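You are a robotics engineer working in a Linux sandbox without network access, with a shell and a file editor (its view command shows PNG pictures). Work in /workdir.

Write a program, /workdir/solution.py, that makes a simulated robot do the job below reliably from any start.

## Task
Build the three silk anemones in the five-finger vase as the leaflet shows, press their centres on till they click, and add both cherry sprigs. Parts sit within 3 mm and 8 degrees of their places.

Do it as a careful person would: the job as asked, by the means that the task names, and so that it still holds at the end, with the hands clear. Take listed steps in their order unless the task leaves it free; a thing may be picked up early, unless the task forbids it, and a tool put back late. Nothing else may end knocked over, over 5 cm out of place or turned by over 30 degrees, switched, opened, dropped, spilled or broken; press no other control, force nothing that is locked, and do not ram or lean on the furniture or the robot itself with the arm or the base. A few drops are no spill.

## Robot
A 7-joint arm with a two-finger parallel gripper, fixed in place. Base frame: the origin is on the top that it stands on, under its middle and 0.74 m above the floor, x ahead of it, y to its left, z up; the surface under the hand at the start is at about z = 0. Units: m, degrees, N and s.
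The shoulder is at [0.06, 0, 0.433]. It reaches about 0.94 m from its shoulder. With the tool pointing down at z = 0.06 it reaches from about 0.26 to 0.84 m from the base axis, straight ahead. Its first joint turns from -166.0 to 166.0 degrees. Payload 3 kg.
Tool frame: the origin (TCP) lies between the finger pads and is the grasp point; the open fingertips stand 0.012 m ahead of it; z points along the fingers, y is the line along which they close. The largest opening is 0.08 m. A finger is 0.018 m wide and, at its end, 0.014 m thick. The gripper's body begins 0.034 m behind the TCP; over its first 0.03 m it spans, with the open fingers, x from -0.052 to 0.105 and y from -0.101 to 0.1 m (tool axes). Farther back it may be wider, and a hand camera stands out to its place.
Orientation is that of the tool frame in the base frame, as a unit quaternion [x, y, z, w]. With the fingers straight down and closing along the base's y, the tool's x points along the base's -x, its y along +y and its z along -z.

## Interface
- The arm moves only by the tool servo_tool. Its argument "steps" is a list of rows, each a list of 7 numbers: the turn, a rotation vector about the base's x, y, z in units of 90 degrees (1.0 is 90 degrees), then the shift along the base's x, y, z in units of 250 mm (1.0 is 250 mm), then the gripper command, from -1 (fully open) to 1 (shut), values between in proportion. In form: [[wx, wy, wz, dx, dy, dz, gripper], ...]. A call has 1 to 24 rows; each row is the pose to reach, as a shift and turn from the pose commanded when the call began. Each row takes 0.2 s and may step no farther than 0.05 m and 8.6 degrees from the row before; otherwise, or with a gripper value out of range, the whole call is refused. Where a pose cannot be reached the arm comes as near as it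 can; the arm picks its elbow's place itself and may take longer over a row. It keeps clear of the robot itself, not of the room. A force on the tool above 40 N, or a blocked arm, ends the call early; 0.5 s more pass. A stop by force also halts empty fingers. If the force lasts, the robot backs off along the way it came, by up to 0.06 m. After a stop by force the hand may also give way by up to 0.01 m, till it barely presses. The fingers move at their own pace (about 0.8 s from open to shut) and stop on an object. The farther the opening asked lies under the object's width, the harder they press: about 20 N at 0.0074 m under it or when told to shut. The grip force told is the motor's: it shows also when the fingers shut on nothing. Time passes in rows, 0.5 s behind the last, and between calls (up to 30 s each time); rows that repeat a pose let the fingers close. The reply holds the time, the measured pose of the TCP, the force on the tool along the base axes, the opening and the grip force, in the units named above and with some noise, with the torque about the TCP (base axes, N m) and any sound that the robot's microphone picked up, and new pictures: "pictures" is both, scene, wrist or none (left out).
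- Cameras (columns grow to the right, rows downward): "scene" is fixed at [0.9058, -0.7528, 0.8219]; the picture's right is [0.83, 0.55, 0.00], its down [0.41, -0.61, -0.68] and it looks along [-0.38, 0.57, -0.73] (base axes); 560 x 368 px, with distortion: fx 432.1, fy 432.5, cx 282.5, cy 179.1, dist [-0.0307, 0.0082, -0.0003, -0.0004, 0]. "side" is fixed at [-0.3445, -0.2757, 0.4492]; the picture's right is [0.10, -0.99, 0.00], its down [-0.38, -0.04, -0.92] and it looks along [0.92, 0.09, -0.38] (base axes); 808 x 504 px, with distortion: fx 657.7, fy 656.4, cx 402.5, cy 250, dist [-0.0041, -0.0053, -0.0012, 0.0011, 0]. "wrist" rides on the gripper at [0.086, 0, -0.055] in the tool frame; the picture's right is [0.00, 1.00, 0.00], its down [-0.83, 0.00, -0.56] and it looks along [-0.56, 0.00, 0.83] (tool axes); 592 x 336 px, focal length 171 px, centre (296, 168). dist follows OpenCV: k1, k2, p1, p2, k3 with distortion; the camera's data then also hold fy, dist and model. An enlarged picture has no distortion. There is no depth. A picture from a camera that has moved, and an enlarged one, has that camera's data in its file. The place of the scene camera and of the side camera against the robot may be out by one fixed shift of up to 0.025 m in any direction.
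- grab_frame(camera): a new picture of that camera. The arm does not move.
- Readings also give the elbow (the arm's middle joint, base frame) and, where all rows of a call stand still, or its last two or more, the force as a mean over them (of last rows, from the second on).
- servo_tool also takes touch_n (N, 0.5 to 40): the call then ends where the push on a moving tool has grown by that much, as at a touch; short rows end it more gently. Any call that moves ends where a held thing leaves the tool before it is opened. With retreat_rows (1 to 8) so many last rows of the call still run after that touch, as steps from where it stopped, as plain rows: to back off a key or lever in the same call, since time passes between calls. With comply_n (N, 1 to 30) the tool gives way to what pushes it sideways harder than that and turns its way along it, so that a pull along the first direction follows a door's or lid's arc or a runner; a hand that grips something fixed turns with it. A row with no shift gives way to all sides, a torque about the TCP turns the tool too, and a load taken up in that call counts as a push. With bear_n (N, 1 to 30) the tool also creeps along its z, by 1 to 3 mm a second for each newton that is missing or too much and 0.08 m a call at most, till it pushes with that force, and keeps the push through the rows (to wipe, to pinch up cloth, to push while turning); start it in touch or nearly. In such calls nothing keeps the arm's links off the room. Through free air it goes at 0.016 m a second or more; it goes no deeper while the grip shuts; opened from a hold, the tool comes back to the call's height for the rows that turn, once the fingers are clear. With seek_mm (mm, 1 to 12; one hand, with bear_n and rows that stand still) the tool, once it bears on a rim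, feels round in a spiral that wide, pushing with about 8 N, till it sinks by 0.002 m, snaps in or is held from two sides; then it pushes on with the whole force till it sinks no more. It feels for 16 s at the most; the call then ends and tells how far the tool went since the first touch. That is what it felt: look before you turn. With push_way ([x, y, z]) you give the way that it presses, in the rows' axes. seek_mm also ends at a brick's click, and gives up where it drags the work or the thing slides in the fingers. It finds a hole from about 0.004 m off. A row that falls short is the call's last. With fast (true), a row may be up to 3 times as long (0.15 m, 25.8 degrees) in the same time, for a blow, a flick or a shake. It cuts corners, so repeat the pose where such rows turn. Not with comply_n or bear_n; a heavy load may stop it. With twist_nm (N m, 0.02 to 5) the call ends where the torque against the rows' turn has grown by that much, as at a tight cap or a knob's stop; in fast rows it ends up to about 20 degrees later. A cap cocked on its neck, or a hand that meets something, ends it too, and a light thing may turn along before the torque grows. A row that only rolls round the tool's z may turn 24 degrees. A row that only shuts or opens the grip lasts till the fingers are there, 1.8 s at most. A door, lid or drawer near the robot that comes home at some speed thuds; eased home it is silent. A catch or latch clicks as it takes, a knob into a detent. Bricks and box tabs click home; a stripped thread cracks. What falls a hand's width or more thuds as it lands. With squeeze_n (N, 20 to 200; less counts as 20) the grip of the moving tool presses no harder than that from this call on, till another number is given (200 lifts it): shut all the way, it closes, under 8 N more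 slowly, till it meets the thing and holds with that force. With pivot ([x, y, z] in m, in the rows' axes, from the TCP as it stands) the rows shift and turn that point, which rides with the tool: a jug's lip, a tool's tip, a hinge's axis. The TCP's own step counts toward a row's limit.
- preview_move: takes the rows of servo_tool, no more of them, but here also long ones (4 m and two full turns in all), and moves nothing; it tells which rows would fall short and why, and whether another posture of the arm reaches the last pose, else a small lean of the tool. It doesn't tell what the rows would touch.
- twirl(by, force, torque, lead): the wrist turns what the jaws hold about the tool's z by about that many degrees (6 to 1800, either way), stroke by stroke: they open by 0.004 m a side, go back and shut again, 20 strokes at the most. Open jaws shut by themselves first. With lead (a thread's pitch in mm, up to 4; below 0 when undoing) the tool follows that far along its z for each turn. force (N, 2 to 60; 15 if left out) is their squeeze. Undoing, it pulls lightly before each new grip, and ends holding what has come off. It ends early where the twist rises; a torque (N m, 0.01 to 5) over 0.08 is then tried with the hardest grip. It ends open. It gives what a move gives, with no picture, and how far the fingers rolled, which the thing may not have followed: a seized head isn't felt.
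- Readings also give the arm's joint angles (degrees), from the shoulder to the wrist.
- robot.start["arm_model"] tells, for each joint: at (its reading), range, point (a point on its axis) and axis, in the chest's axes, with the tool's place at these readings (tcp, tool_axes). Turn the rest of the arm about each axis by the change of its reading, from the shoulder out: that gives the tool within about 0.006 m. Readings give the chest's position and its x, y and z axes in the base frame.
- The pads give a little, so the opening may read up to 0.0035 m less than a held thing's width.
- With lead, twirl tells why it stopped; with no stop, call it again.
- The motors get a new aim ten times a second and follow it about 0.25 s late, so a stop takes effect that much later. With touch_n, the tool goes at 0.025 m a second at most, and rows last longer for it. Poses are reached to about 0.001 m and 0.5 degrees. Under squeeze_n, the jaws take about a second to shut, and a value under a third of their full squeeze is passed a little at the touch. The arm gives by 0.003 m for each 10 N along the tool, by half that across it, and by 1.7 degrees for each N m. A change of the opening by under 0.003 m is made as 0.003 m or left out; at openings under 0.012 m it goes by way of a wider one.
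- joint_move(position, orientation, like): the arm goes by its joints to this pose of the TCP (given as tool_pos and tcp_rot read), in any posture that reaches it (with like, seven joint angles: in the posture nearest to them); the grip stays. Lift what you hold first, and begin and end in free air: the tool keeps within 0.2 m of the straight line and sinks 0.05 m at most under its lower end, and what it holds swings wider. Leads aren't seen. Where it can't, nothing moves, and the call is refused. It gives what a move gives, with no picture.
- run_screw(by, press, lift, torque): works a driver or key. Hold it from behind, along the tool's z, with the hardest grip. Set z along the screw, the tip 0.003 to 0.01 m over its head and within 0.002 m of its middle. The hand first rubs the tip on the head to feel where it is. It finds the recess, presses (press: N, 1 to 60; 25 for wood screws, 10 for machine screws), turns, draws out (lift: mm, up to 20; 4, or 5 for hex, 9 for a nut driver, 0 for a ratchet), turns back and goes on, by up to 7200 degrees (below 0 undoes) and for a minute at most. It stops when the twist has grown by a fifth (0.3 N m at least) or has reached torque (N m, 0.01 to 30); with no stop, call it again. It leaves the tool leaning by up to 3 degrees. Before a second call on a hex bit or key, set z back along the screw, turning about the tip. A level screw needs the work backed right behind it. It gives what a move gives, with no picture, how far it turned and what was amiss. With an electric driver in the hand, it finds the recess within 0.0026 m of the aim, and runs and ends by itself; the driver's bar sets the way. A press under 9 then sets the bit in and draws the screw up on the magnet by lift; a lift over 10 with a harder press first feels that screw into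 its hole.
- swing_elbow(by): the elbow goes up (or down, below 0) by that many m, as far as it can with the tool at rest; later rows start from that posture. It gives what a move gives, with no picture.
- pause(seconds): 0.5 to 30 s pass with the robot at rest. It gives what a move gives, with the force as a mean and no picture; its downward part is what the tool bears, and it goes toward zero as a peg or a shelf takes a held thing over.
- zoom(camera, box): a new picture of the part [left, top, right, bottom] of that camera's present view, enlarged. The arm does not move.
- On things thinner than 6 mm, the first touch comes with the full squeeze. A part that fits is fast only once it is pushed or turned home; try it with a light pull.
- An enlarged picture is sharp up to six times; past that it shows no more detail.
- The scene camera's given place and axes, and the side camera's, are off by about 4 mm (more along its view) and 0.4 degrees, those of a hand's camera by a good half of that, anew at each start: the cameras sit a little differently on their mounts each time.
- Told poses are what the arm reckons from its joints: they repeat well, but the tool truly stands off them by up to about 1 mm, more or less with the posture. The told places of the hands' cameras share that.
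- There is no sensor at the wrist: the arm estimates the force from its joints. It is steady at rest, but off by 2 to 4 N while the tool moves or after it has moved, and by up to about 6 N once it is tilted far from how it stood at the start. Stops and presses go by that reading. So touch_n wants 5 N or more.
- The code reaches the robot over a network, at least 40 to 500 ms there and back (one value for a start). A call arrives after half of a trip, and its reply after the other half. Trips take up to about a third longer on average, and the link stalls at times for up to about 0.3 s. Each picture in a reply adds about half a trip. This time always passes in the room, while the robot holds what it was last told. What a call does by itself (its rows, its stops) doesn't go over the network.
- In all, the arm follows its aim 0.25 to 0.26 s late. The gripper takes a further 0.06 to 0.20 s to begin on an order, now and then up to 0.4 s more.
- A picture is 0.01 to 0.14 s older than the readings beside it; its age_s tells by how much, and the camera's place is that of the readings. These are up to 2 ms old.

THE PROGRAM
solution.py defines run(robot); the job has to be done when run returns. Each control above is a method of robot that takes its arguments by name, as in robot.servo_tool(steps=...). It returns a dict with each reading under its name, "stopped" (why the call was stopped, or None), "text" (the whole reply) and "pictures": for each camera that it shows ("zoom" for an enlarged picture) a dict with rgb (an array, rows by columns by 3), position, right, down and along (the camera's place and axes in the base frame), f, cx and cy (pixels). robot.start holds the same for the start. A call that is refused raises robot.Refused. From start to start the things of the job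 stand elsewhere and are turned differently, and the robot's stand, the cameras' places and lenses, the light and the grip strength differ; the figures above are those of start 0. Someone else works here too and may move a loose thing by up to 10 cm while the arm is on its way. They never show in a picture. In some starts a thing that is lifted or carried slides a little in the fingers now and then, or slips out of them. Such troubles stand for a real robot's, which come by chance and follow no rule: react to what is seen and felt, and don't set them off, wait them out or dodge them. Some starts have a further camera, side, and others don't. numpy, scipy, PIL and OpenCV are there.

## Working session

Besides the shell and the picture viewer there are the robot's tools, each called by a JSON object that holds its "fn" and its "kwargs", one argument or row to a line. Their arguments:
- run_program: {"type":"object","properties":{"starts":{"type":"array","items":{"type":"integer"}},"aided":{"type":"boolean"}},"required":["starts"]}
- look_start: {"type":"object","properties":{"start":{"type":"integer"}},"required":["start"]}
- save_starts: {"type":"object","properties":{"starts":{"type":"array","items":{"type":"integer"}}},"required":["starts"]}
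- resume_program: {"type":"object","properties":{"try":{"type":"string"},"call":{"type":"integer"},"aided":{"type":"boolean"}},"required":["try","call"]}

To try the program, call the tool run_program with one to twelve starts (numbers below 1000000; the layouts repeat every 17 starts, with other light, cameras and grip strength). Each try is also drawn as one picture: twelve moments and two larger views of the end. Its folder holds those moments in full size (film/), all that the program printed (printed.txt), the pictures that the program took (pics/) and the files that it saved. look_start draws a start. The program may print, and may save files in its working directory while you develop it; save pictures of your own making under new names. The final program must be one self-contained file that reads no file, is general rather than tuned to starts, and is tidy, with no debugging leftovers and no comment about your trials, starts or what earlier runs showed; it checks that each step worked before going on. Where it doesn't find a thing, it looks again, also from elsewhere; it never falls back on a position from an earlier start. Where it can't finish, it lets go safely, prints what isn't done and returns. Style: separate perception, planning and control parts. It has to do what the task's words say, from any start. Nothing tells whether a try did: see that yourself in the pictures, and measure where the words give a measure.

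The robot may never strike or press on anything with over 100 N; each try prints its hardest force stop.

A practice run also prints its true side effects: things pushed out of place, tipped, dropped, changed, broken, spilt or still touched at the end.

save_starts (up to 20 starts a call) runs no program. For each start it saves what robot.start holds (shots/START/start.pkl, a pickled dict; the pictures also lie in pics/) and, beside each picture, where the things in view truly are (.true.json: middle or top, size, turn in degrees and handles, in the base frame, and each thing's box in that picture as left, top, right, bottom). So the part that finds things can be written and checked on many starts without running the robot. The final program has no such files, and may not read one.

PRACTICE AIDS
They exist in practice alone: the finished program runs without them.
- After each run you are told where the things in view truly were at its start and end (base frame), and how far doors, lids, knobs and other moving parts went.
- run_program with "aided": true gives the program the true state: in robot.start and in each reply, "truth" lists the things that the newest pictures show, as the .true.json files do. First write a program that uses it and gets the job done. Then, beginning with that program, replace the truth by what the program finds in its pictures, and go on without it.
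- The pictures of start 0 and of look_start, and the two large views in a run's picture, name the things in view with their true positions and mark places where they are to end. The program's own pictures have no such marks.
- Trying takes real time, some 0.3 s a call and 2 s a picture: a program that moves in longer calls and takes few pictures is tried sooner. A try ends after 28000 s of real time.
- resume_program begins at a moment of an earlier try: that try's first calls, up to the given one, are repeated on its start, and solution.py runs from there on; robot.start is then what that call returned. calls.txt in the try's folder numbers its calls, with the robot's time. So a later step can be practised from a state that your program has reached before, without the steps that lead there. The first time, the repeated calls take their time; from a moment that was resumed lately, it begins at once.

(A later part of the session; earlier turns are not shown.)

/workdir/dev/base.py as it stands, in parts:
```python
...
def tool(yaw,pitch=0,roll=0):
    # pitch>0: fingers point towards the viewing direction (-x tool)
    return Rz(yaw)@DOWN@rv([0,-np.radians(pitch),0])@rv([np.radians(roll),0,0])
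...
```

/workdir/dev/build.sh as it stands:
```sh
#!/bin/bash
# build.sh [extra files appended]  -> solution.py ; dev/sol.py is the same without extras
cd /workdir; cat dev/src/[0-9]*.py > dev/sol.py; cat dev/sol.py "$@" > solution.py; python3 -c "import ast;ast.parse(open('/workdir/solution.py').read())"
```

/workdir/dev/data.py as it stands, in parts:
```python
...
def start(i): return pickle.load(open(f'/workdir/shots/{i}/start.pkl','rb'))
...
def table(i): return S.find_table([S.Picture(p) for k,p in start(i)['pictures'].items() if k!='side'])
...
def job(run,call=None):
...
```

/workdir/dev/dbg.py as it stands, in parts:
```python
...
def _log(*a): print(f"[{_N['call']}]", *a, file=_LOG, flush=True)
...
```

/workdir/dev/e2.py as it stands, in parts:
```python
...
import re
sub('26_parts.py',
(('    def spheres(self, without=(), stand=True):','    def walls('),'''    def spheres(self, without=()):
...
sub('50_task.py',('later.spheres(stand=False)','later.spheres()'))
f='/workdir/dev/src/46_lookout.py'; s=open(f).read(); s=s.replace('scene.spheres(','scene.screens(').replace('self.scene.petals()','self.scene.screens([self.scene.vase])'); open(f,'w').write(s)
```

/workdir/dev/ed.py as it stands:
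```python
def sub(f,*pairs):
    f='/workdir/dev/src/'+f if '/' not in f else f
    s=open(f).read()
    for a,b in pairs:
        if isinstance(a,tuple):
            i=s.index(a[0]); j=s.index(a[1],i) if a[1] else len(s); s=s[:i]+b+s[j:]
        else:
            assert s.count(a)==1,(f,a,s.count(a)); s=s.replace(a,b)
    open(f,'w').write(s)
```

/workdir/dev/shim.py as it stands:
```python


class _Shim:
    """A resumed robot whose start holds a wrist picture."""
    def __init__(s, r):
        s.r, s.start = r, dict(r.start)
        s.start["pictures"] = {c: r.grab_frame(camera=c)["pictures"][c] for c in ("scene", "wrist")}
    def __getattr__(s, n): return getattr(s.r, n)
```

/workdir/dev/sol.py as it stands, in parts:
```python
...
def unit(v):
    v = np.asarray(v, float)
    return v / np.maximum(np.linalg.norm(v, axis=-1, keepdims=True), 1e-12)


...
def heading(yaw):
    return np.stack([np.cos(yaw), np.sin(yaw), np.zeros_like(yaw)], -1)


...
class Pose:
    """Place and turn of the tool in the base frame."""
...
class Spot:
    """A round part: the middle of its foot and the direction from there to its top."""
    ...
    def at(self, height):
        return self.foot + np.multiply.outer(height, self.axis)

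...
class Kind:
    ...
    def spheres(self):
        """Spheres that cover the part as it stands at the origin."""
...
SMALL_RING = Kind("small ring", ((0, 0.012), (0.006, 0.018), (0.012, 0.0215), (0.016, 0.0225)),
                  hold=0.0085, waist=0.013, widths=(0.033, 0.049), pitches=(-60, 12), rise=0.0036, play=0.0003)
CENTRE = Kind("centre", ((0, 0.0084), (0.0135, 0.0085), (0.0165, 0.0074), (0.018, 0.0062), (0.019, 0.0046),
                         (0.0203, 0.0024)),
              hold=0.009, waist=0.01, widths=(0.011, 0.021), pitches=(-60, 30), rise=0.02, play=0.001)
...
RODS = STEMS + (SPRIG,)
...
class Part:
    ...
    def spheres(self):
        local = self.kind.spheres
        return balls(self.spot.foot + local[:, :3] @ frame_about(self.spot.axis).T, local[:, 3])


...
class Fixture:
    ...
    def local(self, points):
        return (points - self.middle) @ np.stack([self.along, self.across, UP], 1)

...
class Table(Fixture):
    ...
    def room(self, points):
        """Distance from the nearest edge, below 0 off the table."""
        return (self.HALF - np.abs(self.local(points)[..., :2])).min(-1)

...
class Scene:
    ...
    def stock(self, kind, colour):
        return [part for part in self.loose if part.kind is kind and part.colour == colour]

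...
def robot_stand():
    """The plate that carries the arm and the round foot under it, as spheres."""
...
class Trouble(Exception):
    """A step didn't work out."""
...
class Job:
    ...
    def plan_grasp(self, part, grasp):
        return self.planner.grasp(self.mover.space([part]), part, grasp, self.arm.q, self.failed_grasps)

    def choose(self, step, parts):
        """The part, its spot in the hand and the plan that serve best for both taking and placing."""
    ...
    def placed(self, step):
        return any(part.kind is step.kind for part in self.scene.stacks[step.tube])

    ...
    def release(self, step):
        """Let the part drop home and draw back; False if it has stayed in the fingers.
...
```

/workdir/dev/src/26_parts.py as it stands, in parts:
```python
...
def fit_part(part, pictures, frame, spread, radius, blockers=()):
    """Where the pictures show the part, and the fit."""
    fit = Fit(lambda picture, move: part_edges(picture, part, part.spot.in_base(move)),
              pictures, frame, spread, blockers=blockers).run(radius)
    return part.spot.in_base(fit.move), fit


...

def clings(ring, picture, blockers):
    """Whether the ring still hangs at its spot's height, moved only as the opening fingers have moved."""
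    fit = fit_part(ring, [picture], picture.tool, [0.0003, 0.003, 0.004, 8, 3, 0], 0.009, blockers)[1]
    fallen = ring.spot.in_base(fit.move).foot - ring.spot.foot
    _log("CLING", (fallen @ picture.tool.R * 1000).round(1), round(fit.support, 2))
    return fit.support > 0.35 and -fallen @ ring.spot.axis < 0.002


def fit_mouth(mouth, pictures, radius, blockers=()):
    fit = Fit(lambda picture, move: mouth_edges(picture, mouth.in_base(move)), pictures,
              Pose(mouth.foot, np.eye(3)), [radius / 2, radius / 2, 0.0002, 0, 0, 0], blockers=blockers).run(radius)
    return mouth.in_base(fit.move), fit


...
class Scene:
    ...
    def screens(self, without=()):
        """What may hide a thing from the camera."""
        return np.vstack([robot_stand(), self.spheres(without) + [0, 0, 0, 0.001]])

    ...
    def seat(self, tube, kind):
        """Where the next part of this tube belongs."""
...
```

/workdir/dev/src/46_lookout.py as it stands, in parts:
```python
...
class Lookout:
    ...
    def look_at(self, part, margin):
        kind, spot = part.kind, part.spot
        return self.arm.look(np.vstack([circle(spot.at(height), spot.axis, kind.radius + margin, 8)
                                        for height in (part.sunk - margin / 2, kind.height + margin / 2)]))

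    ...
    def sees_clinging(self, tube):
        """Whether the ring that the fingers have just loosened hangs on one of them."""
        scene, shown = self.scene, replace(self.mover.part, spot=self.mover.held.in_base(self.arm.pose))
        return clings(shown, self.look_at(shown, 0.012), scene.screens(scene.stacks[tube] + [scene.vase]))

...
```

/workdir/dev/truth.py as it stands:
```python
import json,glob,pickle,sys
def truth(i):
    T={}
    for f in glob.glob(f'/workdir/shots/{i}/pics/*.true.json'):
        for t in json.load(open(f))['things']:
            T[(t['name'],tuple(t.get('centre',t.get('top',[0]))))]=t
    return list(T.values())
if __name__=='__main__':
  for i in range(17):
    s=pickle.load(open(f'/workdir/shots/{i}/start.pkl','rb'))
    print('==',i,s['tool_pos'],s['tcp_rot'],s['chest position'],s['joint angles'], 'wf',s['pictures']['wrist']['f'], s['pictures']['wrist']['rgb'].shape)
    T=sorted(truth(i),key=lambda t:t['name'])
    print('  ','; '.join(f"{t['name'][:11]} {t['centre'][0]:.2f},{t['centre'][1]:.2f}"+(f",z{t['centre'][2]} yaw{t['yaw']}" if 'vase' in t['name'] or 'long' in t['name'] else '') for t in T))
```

View /workdir/dev/m.png

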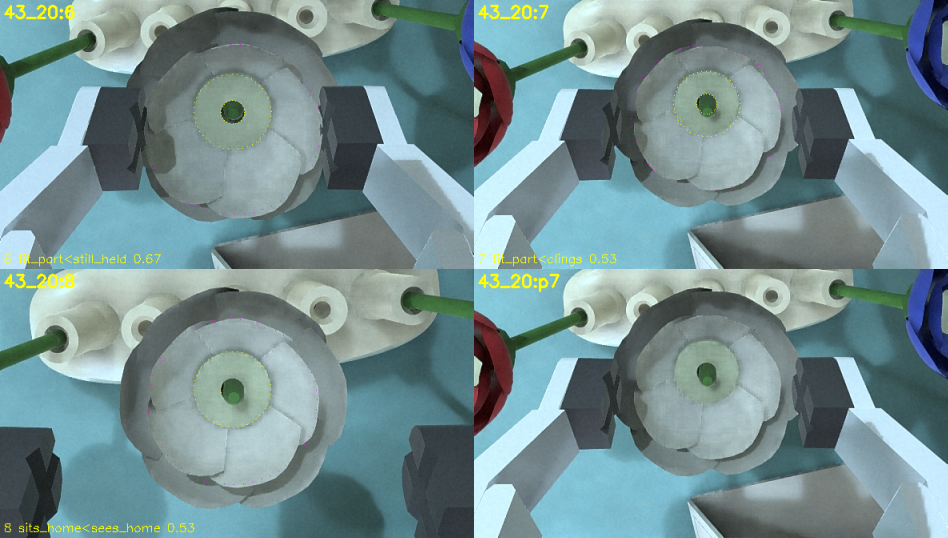

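```bash
cd /workdir/dev; python3 - <<'E'
from ed import sub
sub('26_parts.py',(("    fit = fit_part(ring, [picture], picture.tool, [0.0003","def fit_mouth("),
'''    axis, closing = ring.spot.axis, picture.tool.R[:, 1]
    ahead = unit(np.cross(closing, axis))
    frame = Pose(ring.spot.at(ring.kind.height), np.column_stack([ahead, np.cross(axis, ahead), axis]))
    spot, fit = fit_part(ring, [picture], frame, [0.001, 0.003, 0.005, 8, 3, 0], 0.009, blockers)
    _log("CLING", ((spot.foot - ring.spot.foot) @ frame.R * 1000).round(1), round(fit.support, 2))
    return fit.support > 0.35 and (ring.spot.foot - spot.foot) @ axis < 0.0025


'''))
E
sed -n '/^class Fit/,/^def circle_edge/p' src/24_fit.py | head -120; ls ../runs/034_start21/state02*; cat > hold95.py <<'E'

object.__setattr__(SMALL_RING, 'hold', 0.0095)
least_depth = lambda kind: 0.012 if kind in RODS else 0.0038 if kind is CENTRE else 0.006
E
```

```text
class Fit:
    """Moves a shape, within what is known of it beforehand, till its edges lie on the pictures'.

    edges_of(picture, move) gives the edges of the shape after the rigid move (a Pose). The shape
    may shift along and turn about the axes of `frame` by about `spread` (three lengths, three
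    angles in degrees); with camera_spread the hand camera's mounting error is fitted as well.
    """

    def __init__(self, edges_of, pictures, frame, spread, camera_spread=np.zeros(6), blockers=()):
        self.edges_of, self.pictures, self.frame, self.blockers = edges_of, pictures, frame, blockers
        self.spread = np.concatenate([spread, camera_spread]) * np.tile(np.repeat([1, np.pi / 180], 3), 2)
        self.first_error = pictures[0].error
        self.x = np.zeros(12)
        self.support = self.visible = 0.0
        self.supports = [0.0] * len(pictures)

    @property
    def score(self):
        """For telling rival fits apart."""
        return self.support * min(self.visible, 1.0)

    @property
    def move(self):
        return self._move(self.x)

    @property
    def camera_error(self):
        return self.first_error + (self.x * self.spread)[6:]

    def _move(self, x):
        shift, spin = (x * self.spread)[:6].reshape(2, 3) @ self.frame.R.T
        R = turn(spin)
        return Pose(self.frame.p + shift - R @ self.frame.p, R)

    def _edges(self, picture):
        whole = self.edges_of(picture, self.move)
        edges = [edge.only(picture.inside(picture.project(edge.points), 3) & ~picture.behind_hand(edge.points)
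                           & ~hidden_by(self.blockers, picture.eye, edge.points)) for edge in whole]
        return [edge for edge in edges if len(edge.points) > 2]

    def _solve(self, matches, tolerance):
        """Matches: picture, points, places found, normals, weights. Returns the misses in pixels."""
        unmoved = [self.move.to_tool(match[1]) for match in matches]
        weights = np.concatenate([match[4] for match in matches])

        def misses(x):
            move = self._move(x)
            if self.spread[6:].any():
                for picture in self.pictures:
                    picture.correct(self.first_error + (x * self.spread)[6:])
            return np.concatenate([np.sum((picture.project(move.to_base(points)) - found) * normals, 1)
                                   for points, (picture, _, found, normals, _) in zip(unmoved, matches)])
        miss = misses(self.x)
        slope = np.stack([(misses(self.x + 1e-3 * nudge) - miss) / 1e-3 if spread else 0 * miss
                          for nudge, spread in zip(np.eye(12), self.spread)], 1)
        change = np.zeros(12)
        for _ in range(6):
            trust = weights * 24 / (1 + ((miss + slope @ change) / tolerance) ** 2) / tolerance ** 2
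            change = -np.linalg.solve(slope.T @ (trust[:, None] * slope) + np.eye(12), slope.T @ (trust * miss) + self.x)
        self.x = self.x + change
        return misses(self.x)

    def search(self, radius):
        """Coarse step: shift the edges as a whole, by up to this many metres."""
        matches = []
        for picture in self.pictures:
            edges = self._edges(picture)
            if edges:
                points = np.vstack([edge.points for edge in edges])
                pixels = max(radius * picture.scale(points.mean(0)), 3.0)
                found = picture.project(points) + best_shift(picture, edges, pixels)
                matches += [(picture, points, found, np.broadcast_to(way, found.shape),
                             np.full(len(points), (pixels / 14 + 1) ** -2 * pixels ** 2 / len(points)))
                            for way in np.eye(2)]
        if matches:
            self._solve(matches, pixels)
        return self

    def refine(self, radii=(4.0, 2.5, 2.0)):
        """Fine steps: draw each edge point to the nearest step in colour."""
        for radius in radii:
            matches, whole = [], dict.fromkeys(self.pictures, 1e-9)
            for picture in self.pictures:
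                for edge in self._edges(picture):
                    if not edge.rough:
                        found, strength = nearest_steps(picture, edge, radius)
                        matches.append((picture, edge.points, found, edge.normals,
                                        strength * edge.weight / len(found)))
                        whole[picture] += edge.weight
            if not matches:
                self.support = self.visible = 0.0
                break
            borne = np.concatenate([match[4] for match in matches]) * (np.abs(self._solve(matches, radius / 3)) < 1.3)
            self.support, self.visible = borne.sum() / sum(whole.values()), np.mean(list(whole.values()))
            self.supports = [borne[[match[0] is picture for match in matches for _ in match[4]]].sum() / whole[picture]
                             for picture in self.pictures]
        return self

    def run(self, radius):
        return self.search(radius).search(radius / 4).refine()


def mouth_edges(picture, mouth, empty=True):
    edges = [circle_edge(picture, mouth, 0.0, Vase.RIM_RADIUS, 32, weight=0.4)]
    if empty:
        bore = circle_edge(picture, mouth, -Vase.FUNNEL_DEPTH, Vase.BORE_RADIUS, 24, darker=True, weight=0.6)
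        edges.append(bore.only(seen_through(picture, bore.points, mouth, 0.0, Vase.FUNNEL_RADIUS)))
    return edges


def fit_vase(vase, pictures, radius, camera_spread=np.zeros(6), filled=(), blockers=()):
    """The vase as the pictures show it, and the fit."""
    def edges_of(picture, move):
        return [edge for tube in range(5)
                for edge in mouth_edges(picture, vase.mouth(tube).in_base(move), tube not in filled)]
    spread = [radius, radius, 0, 0, 0, 300 * radius]
    fit = Fit(edges_of, pictures, Pose(vase.middle, np.eye(3)), spread, camera_spread, blockers).run(radius)
    fit.refine()
    return Vase(fit.move.to_base(vase.middle), vase.yaw + rotvec_of(fit.move.R)[2]), fit
../runs/034_start21/state0205.pkl
../runs/034_start21/state0232.pkl
../runs/034_start21/state0257.pkl
../runs/034_start21/state0283.pkl
```

```bash
cd /workdir/dev; python3 - <<'E'
from ed import sub
sub('26_parts.py',(("def clings(","def fit_mouth("),
'''def clings(ring, seat, picture, blockers):
    """Whether the ring shows nearer its spot in the fingers than its seat."""
    ahead = unit(np.cross(picture.tool.R[:, 1], seat.axis))
    axes = np.column_stack([ahead, np.cross(seat.axis, ahead), seat.axis])
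    spot, fit = max((fit_part(replace(ring, spot=start), [picture], Pose(start.foot, axes),
                              [0.001, 0.003, 0.004, 8, 3, 0], 0.006, blockers) for start in (seat, ring.spot)),
                    key=lambda found: found[1].support)
    _log("CLING", ((spot.foot - seat.foot) @ axes * 1000).round(1), ((ring.spot.foot - seat.foot) @ axes * 1000).round(1), round(fit.support, 2))
    return fit.support > 0.35 and (spot.foot - (seat.foot + ring.spot.foot) / 2) @ seat.axis > 0


'''))
sub('46_lookout.py',("        return clings(shown, self.look_at(shown, 0.012), scene.screens(scene.stacks[tube] + [scene.vase]))",
"""        return clings(shown, scene.seat(tube, shown.kind), self.look_at(shown, 0.012),
                      scene.screens(scene.stacks[tube] + [scene.vase]))"""))
E
python3 mkres.py 034_start21 283 3 dev/hold95.py
```

```text
(no output)
```

{"fn": "resume_program", "kwargs": {
  "try": "034_start21",
  "call": 283,
  "aided": true
}}

```text
start 21: the program ran to its end; ended at 450 s after 85 calls; force stops 0; side effects: none; picture: runs/044_start21/film.png
truly, at the start (base frame, m): five-finger vase middle [0.524, 0.069, 0.04], turned -89.0 degrees; short flower stem middle [0.234, 0.014, 0.065], turned 0.0 degrees; calyx middle [0.334, 0.136, 0.005], turned -132.0 degrees; large petal ring middle [0.53, -0.134, 0.009], turned 62.0 degrees; small petal ring middle [0.797, 0.07, 0.008], turned -19.0 degrees; long flower stem middle [0.366, 0.014, 0.083], turned 0.0 degrees; calyx middle [0.401, -0.047, 0.005], turned 44.0 degrees; large petal ring middle [0.741, -0.072, 0.009], turned -73.0 degrees; small petal ring middle [0.635, -0.186, 0.008], turned -16.0 degrees; short flower stem middle [0.278, 0.014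, 0.065], turned 0.0 degrees; calyx middle [0.242, -0.127, 0.005], turned 87.0 degrees; large petal ring middle [0.884, -0.168, 0.009], turned -155.0 degrees; small petal ring middle [0.866, 0.02, 0.008], turned -88.0 degrees; cherry blossom sprig middle [0.41, 0.014, 0.063], turned 0.0 degrees; cherry blossom sprig middle [0.322, 0.014, 0.063], turned 0.0 degrees; flower centre middle [0.391, -0.098, 0.01], turned 17.0 degrees
truly, at the end (base frame, m): five-finger vase middle [0.524, 0.069, 0.04], turned -89.0 degrees; short flower stem middle [0.522, 0.162, 0.106], turned -36.0 degrees; calyx middle [0.525, -0.034, 0.142], turned 176.0 degrees; large petal ring middle [0.525, -0.038, 0.155], turned 31.0 degrees; small petal ring middle [0.525, -0.039, 0.158], turned -57.0 degrees; long flower stem middle [0.524, 0.07, 0.126], turned 3.0 degrees; calyx middle [0.523, 0.069, 0.182], turned 123.0 degrees; large petal ring middle [0.524, 0.07, 0.196], turned -63.0 degrees; small petal ring middle [0.524, 0.07, 0.199], turned -17.0 degrees; short flower stem middle [0.525, -0.023, 0.106], turned 7.0 degrees; calyx middle [0.522, 0.173, 0.142], turned 46.0 degrees; large petal ring middle [0.522, 0.177, 0.156], turned -94.0 degrees; small petal ring middle [0.522, 0.178, 0.158], turned -36.0 degrees; cherry blossom sprig middle [0.411, 0.013, 0.063], turned 0.0 degrees; cherry blossom sprig middle [0.323, 0.013, 0.063], turned 0.0 degrees; flower centre middle [0.391, -0.098, 0.01], turned 17.0 degrees
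Done: three anemones and two sprigs stand in the vase.
```

```bash
cd /workdir/runs; grep -v '  fit' 044_start21/log.txt | sed 's/array//g; s/  */ /g' | cut -c1-200 | tail -40
```

```text
[283] ~ 3.40 times; it has an f, cx and cy of its own F [-2.2 0.5 -1.9]
[283] do_step 0 small ring red cpu 1
[283] pick red small ring [798.47 69.7 0. ] pitch -0 cost 0.10 q [ 7. 66. -2. 68. 3. 45. -196.]
[295] pick -> w 43.0 held [ 0.11 0.53 20.93] [ 0. 0. -1.]
[298] measure_held -> 0.5 w 43.0 held [ 0.19 0.7 20.87] [-0. -0.01 -1. ]
[307] DEPTH red small ring 0 6.0 6.0
[310] CLING [-0.3 -0.1 0.1] [-0.6 0.1 6. ] 0.76
[313] SEAT red small ring 0.18 0.9 0.98
[313] do_step 4 small ring blue cpu 5
[313] pick blue small ring [868.15 19.54 0. ] pitch -20 cost 0.11 q [ 0. 71. 2. 66. -4. 23. -176.]
[323] pick -> w 44.7 held [-7.8 -0.54 21.78] [ 0.34 -0. -0.94]
[326] measure_held -> 2.0 w 44.7 held [-7.83 0.78 21.9 ] [ 0.34 -0.02 -0.94]
[332] DEPTH blue small ring 4 5.9 6.0
[335] CLING [-0.7 -0.4 0.4] [ 0.5 -0.2 6.1] 0.87
[338] SEAT blue small ring -0.81 2.1 0.92
[338] do_step 2 small ring white cpu 9
[338] pick white small ring [ 637.02 -187.62 0. ] pitch -0 cost 0.34 q [ -16. 47. -2. 109. 3. 24. -180.]
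[348] pick -> w 43.5 held [-0.06 0.01 21.25] [ 0. 0. -1.]
[351] measure_held -> 2.3 w 43.5 held [-0.47 1.37 21.28] [ 0.01 -0.03 -1. ]
[359] DEPTH white small ring 2 5.7 6.0
[362] CLING [ 0.6 -0.6 0.1] [0. 0.5 6.3] 0.65
[365] SEAT white small ring 0.41 0.6 0.72
```

```bash
cd /workdir/dev; cat > stuck.py <<'E'

_take0 = Job.take
def _take1(j, step):
    Job.take = _take0
    part = j.scene.stock(step.kind, step.colour)[0]; j.scene.loose.remove(part); j.arm.asked = 0.0
    j.mover.part, j.mover.held = part, Spot(np.array([0.00026, 0.00161, 0.02136]), unit(np.array([0, -0.04, -1.0])))
    if not j.release(step): raise Trouble("stuck")
Job.take = _take1
E
python3 mkres.py 034_start21 283 1 dev/stuck.py
```

```text
(no output)
```

{"fn": "resume_program", "kwargs": {
  "try": "034_start21",
  "call": 308,
  "aided": true
}}

```text
start 21: the program ran to its end; ended at 444 s after 50 calls; force stops 0; side effects: none; picture: runs/045_start21/film.png
truly, at the start (base frame, m): five-finger vase middle [0.524, 0.069, 0.04], turned -89.0 degrees; short flower stem middle [0.234, 0.014, 0.065], turned 0.0 degrees; calyx middle [0.334, 0.136, 0.005], turned -132.0 degrees; large petal ring middle [0.53, -0.134, 0.009], turned 62.0 degrees; small petal ring middle [0.797, 0.07, 0.008], turned -19.0 degrees; long flower stem middle [0.366, 0.014, 0.083], turned 0.0 degrees; calyx middle [0.401, -0.047, 0.005], turned 44.0 degrees; large petal ring middle [0.741, -0.072, 0.009], turned -73.0 degrees; small petal ring middle [0.635, -0.186, 0.008], turned -16.0 degrees; short flower stem middle [0.278, 0.014, 0.065], turned 0.0 degrees; calyx middle [0.242, -0.127, 0.005], turned 87.0 degrees; large petal ring middle [0.884, -0.168, 0.009], turned -155.0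 degrees; small petal ring middle [0.866, 0.02, 0.008], turned -88.0 degrees; cherry blossom sprig middle [0.41, 0.014, 0.063], turned 0.0 degrees; cherry blossom sprig middle [0.322, 0.014, 0.063], turned 0.0 degrees; flower centre middle [0.391, -0.098, 0.01], turned 17.0 degrees
truly, at the end (base frame, m): five-finger vase middle [0.524, 0.069, 0.04], turned -89.0 degrees; short flower stem middle [0.522, 0.162, 0.106], turned -36.0 degrees; calyx middle [0.525, -0.034, 0.142], turned 177.0 degrees; large petal ring middle [0.525, -0.038, 0.155], turned 33.0 degrees; small petal ring middle [0.525, -0.039, 0.158], turned -17.0 degrees; long flower stem middle [0.524, 0.069, 0.126], turned 3.0 degrees; calyx middle [0.523, 0.069, 0.182], turned 123.0 degrees; large petal ring middle [0.524, 0.069, 0.196], turned -63.0 degrees; small petal ring middle [0.635, -0.186, 0.008], turned -16.0 degrees; short flower stem middle [0.525, -0.023, 0.106], turned 7.0 degrees; calyx middle [0.521, 0.173, 0.142], turned 46.0 degrees; large petal ring middle [0.522, 0.177, 0.156], turned -94.0 degrees; small petal ring middle [0.866, 0.02, 0.008], turned -88.0 degrees; cherry blossom sprig middle [0.411, 0.013, 0.063], turned 0.0 degrees; cherry blossom sprig middle [0.323, 0.013, 0.063], turned 0.0 degrees; flower centre middle [0.391, -0.098, 0.01], turned 17.0 degrees
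Done: three anemones and two sprigs stand in the vase.
```

```bash
cd /workdir/runs; grep -v '  fit' 045_start21/log.txt | sed 's/array//g; s/  */ /g' | cut -c1-200 | tail -40
```

```text
[283] ~ 3.18 times; it has an f, cx and cy of its own F [-1.7 -0.6 -1.3]
[283] do_step 0 small ring red cpu 1
[285] CLING [ 0.3 -3.9 6.6] [ 0.3 -0.8 5.9] 0.91
[287] !! release false
[287] set_down !! red small ring
[295] find !! red small ring [ 0.68 -0.04 0.01]
[299] examine [688.1 -15.92 0. ]
[303] FALLEN small ring (([687.5 , -18.31, 8. ]), ([0., 0., 1.])) 0.97
[303] find -> True
[303] pick red small ring [687.5 -18.31 -0. ] pitch -10 cost 0.02 q [-3. 52. 2. 94. -3. 43. 0.]
[315] pick -> w 44.7 held [-3.92 -0.12 21.13] [ 0.17 -0. -0.98]
[318] measure_held -> 1.2 w 44.7 held [-3.63 -0.79 21.07] [ 0.17 0.01 -0.98]
[324] DEPTH red small ring 0 4.6 5.0
[327] CLING [-0.2 0. 0.2] [0.1 0.5 7.4] 0.87
[330] SEAT red small ring 0.09 0.9 0.97
```

```bash
cd /workdir/dev; python3 mkres.py 040_start20 319 1
```

```text
(no output)
```

{"fn": "resume_program", "kwargs": {
  "try": "040_start20",
  "call": 331,
  "aided": true
}}

```text
start 20: the program ran to its end; ended at 582 s after 15 calls; force stops 0; side effects: none; picture: runs/046_start20/film.png
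truly, at the start (base frame, m): five-finger vase middle [0.451, -0.011, 0.04], turned 95.0 degrees; short flower stem middle [0.177, -0.204, 0.065], turned 20.0 degrees; calyx middle [0.298, -0.323, 0.005], turned -109.0 degrees; large petal ring middle [0.776, -0.167, 0.009], turned -113.0 degrees; small petal ring middle [0.55, -0.08, 0.008], turned 34.0 degrees; long flower stem middle [0.301, -0.159, 0.083], turned 20.0 degrees; calyx middle [0.349, -0.073, 0.005], turned 171.0 degrees; large petal ring middle [0.551, -0.211, 0.009], turned -157.0 degrees; small petal ring middle [0.424, -0.167, 0.008], turned 7.0 degrees; short flower stem middle [0.218, -0.189, 0.065], turned 20.0 degrees; calyx middle [0.207, -0.267, 0.005], turned -12.0 degrees; large petal ring middle [0.387, -0.312, 0.009], turned -149.0 degrees; small petal ring middle [0.637, -0.308, 0.008], turned -49.0 degrees; cherry blossom sprig middle [0.342, -0.144, 0.063], turned 20.0 degrees; cherry blossom sprig middle [0.259, -0.174, 0.063], turned 20.0 degrees; flower centre middle [0.326, 0.001, 0.01], turned -124.0 degrees
truly, at the end (base frame, m): five-finger vase middle [0.451, -0.011, 0.04], turned 95.0 degrees; short flower stem middle [0.442, 0.082, 0.106], turned 34.0 degrees; calyx middle [0.461, -0.115, 0.142], turned -81.0 degrees; large petal ring middle [0.462, -0.118, 0.155], turned -135.0 degrees; small petal ring middle [0.462, -0.119, 0.158], turned 43.0 degrees; long flower stem middle [0.451, -0.011, 0.126], turned 23.0 degrees; calyx middle [0.451, -0.011, 0.182], turned 162.0 degrees; large petal ring middle [0.451, -0.011, 0.196], turned -87.0 degrees; small petal ring middle [0.451, -0.152, 0.008], turned 7.0 degrees; short flower stem middle [0.46, -0.103, 0.106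], turned 5.0 degrees; calyx middle [0.441, 0.093, 0.142], turned 85.0 degrees; large petal ring middle [0.441, 0.097, 0.155], turned -48.0 degrees; small petal ring middle [0.441, 0.097, 0.158], turned 27.0 degrees; cherry blossom sprig middle [0.342, -0.144, 0.063], turned 20.0 degrees; cherry blossom sprig middle [0.259, -0.174, 0.063], turned 20.0 degrees; flower centre middle [0.326, 0.001, 0.01], turned -124.0 degrees
Not done: the white small ring for tube 3: the white small ring is out of the hand's reach.
Not done: the centre for tube 3: the part under it is lacking.
```

```bash
cd /workdir/runs; grep -v 'fit_fallen' 046_start20/log.txt | sed 's/array//g; s/  */ /g' | cut -c1-200 | tail -50
```

```text
[319] do_step 2 small ring white cpu 0
[319] pick white small ring [ 424.01 -168.23 0. ] pitch -30 cost 0.86 q [-39. 36. 8. 130. 14. 41. 16.]
[322] fit fit_part<measure [1] sup 0.09 vis 1.00 [6.36 3.9 0. ] [0. 0. 0.]
[322] !! pick Missing the white small ring isn't where it should be
[322] find !! white small ring [ 0.42 -0.17 0.01]
[327] examine [ 451.62 -145.03 0. ]
[331] FALLEN small ring (([ 451.06, -152.02, 8. ]), ([0., 0., 1.])) 0.58
[331] find -> True
[331] !! shift Trouble the white small ring is out of the hand's reach
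[331] !! shift Trouble the white small ring is out of the hand's reach
[331] !! shift Trouble the white small ring is out of the hand's reach
[331] !! shift Trouble the white small ring is out of the hand's reach
[331] !! shift Trouble the white small ring is out of the hand's reach
[331] !! shift Trouble the white small ring is out of the hand's reach
[331] !! shift Trouble the white small ring is out of the hand's reach
[331] !! shift Trouble the white small ring is out of the hand's reach
[331] !! shift Trouble the white small ring is out of the hand's reach
[331] !! shift Trouble the white small ring is out of the hand's reach
[331] !! shift Trouble the white small ring is out of the hand's reach
[331] !! GAVE UP the white small ring is out of the hand's reach
```

```bash
cd /workdir/dev; cat > mc.py <<'E'
"""mc.py seed n : moved parts that can't be taken"""
import sys,glob,re,pickle,time,numpy as np
from data import *
from scipy.spatial.distance import cdist
S._log=lambda *a:None
RUNS=['023_start19','023_start23','023_start24','023_start27','023_start29','023_start30','023_start31','034_start17','034_start18','034_start25','034_start28','040_start20','040_start21','040_start22','040_start26','040_start32','040_start33']
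def case(run,call,place=None):
    j=job(run,call); step=next(s for s in S.STEPS if not j.placed(s)); st=j.scene.stock(step.kind,step.colour)
    part=st[0]
    if place is not None: part.spot=S.Spot(np.array([*place,0.]),S.UP)
    return j,step,part
def ways(j,step,part):
    if j.choose(step,[part])[2]: return 'direct'
    for name,f in (('shift',S.grasps_of),('edge',S.edge_grasps_of)):
        if any(j.plan_grasp(part,g) for g in f(part)): return name
    return 'NONE'
if __name__=='__main__':
    rnd=np.random.default_rng(int(sys.argv[1])); cnt={}; bad=[]
    for k in range(int(sys.argv[2])):
        run=rnd.choice(RUNS); calls=[int(f[-8:-4]) for f in sorted(glob.glob(f'/workdir/runs/{run}/state*.pkl'))][3:15]
        call=int(rnd.choice(calls))
        try: j,step,part=case(run,call)
        except Exception as e: continue
        if part.sunk: continue
        sp=np.vstack([j.scene.spheres([part]),S.robot_stand()]); sp=sp[sp[:,2]-sp[:,3]<0.02]
        for _ in range(50):
            p=part.spot.foot+S.heading(rnd.uniform(0,6.28))*rnd.uniform(0.03,0.1)
            if (np.linalg.norm(sp[:,:2]-p[:2],axis=1)-sp[:,3]).min()>part.kind.radius+0.005 and j.scene.table.room(p)>0.05: break
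        else: continue
        part.spot=S.Spot(p*[1,1,0],S.UP); w=ways(j,step,part); cnt[w]=cnt.get(w,0)+1
        if w=='NONE':
            bad.append((str(run),call,p[:2].round(4).tolist()))
            print(run,call,step,p[:2].round(3),'vase',j.scene.vase.local(p)[:2].round(3),'rack',j.scene.rack.local(p)[:2].round(3),'reach %.2f'%np.linalg.norm(p-j.mover.kin.shoulder),flush=True)
    print(cnt); pickle.dump(bad,open(f'bad{sys.argv[1]}.pkl','wb'))
E
(timeout 560 python3 mc.py 1 150 > mc1.txt 2>&1 &) ; timeout 560 python3 mc.py 2 150 > mc2.txt 2>&1; sleep 5; cat mc1.txt mc2.txt
```

```text
040_start21 289 blue small ring for tube 5 [ 0.936 -0.02 ] vase [-0.096 -0.412] rack [ 0.613 -0.034] reach 0.98
034_start25 166 calyx for tube 3 [ 0.151 -0.102] vase [-0.306  0.053] rack [0.091 0.181] reach 0.45
023_start23 349 centre for tube 5 [ 0.13  -0.141] vase [0.154 0.239] rack [0.113 0.038] reach 0.46
040_start26 395 centre for tube 3 [ 0.192 -0.084] vase [ 0.269 -0.113] rack [0.011 0.076] reach 0.46
023_start30 316 white small ring for tube 3 [ 0.911 -0.142] vase [-0.029 -0.551] rack [ 0.79  -0.073] reach 0.96
{'direct': 127, 'edge': 9, 'NONE': 5}
034_start18 123 calyx for tube 5 [ 0.91  -0.144] vase [-0.174 -0.343] rack [ 0.159 -0.024] reach 0.96
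040_start22 314 blue small ring for tube 5 [0.825 0.369] vase [-0.184 -0.177] rack [ 0.614 -0.071] reach 0.95
034_start28 148 calyx for tube 3 [ 0.23  -0.237] vase [ 0.152 -0.022] rack [-0.01  -0.046] reach 0.52
023_start27 298 white small ring for tube 3 [ 0.901 -0.189] vase [-0.405 -0.167] rack [ 0.731 -0.114] reach 0.96
040_start22 314 blue small ring for tube 5 [0.803 0.438] vase [-0.117 -0.205] rack [ 0.629 -0.   ] reach 0.96
023_start24 217 white large ring for tube 3 [ 0.869 -0.402] vase [ 0.446 -0.284] rack [ 0.732 -0.275] reach 1.00
{'direct': 133, 'NONE': 6, 'edge': 5, 'shift': 1}
```

```bash
cd /workdir; dev/build.sh dev/dbg.py
```

```text
(no output)
```

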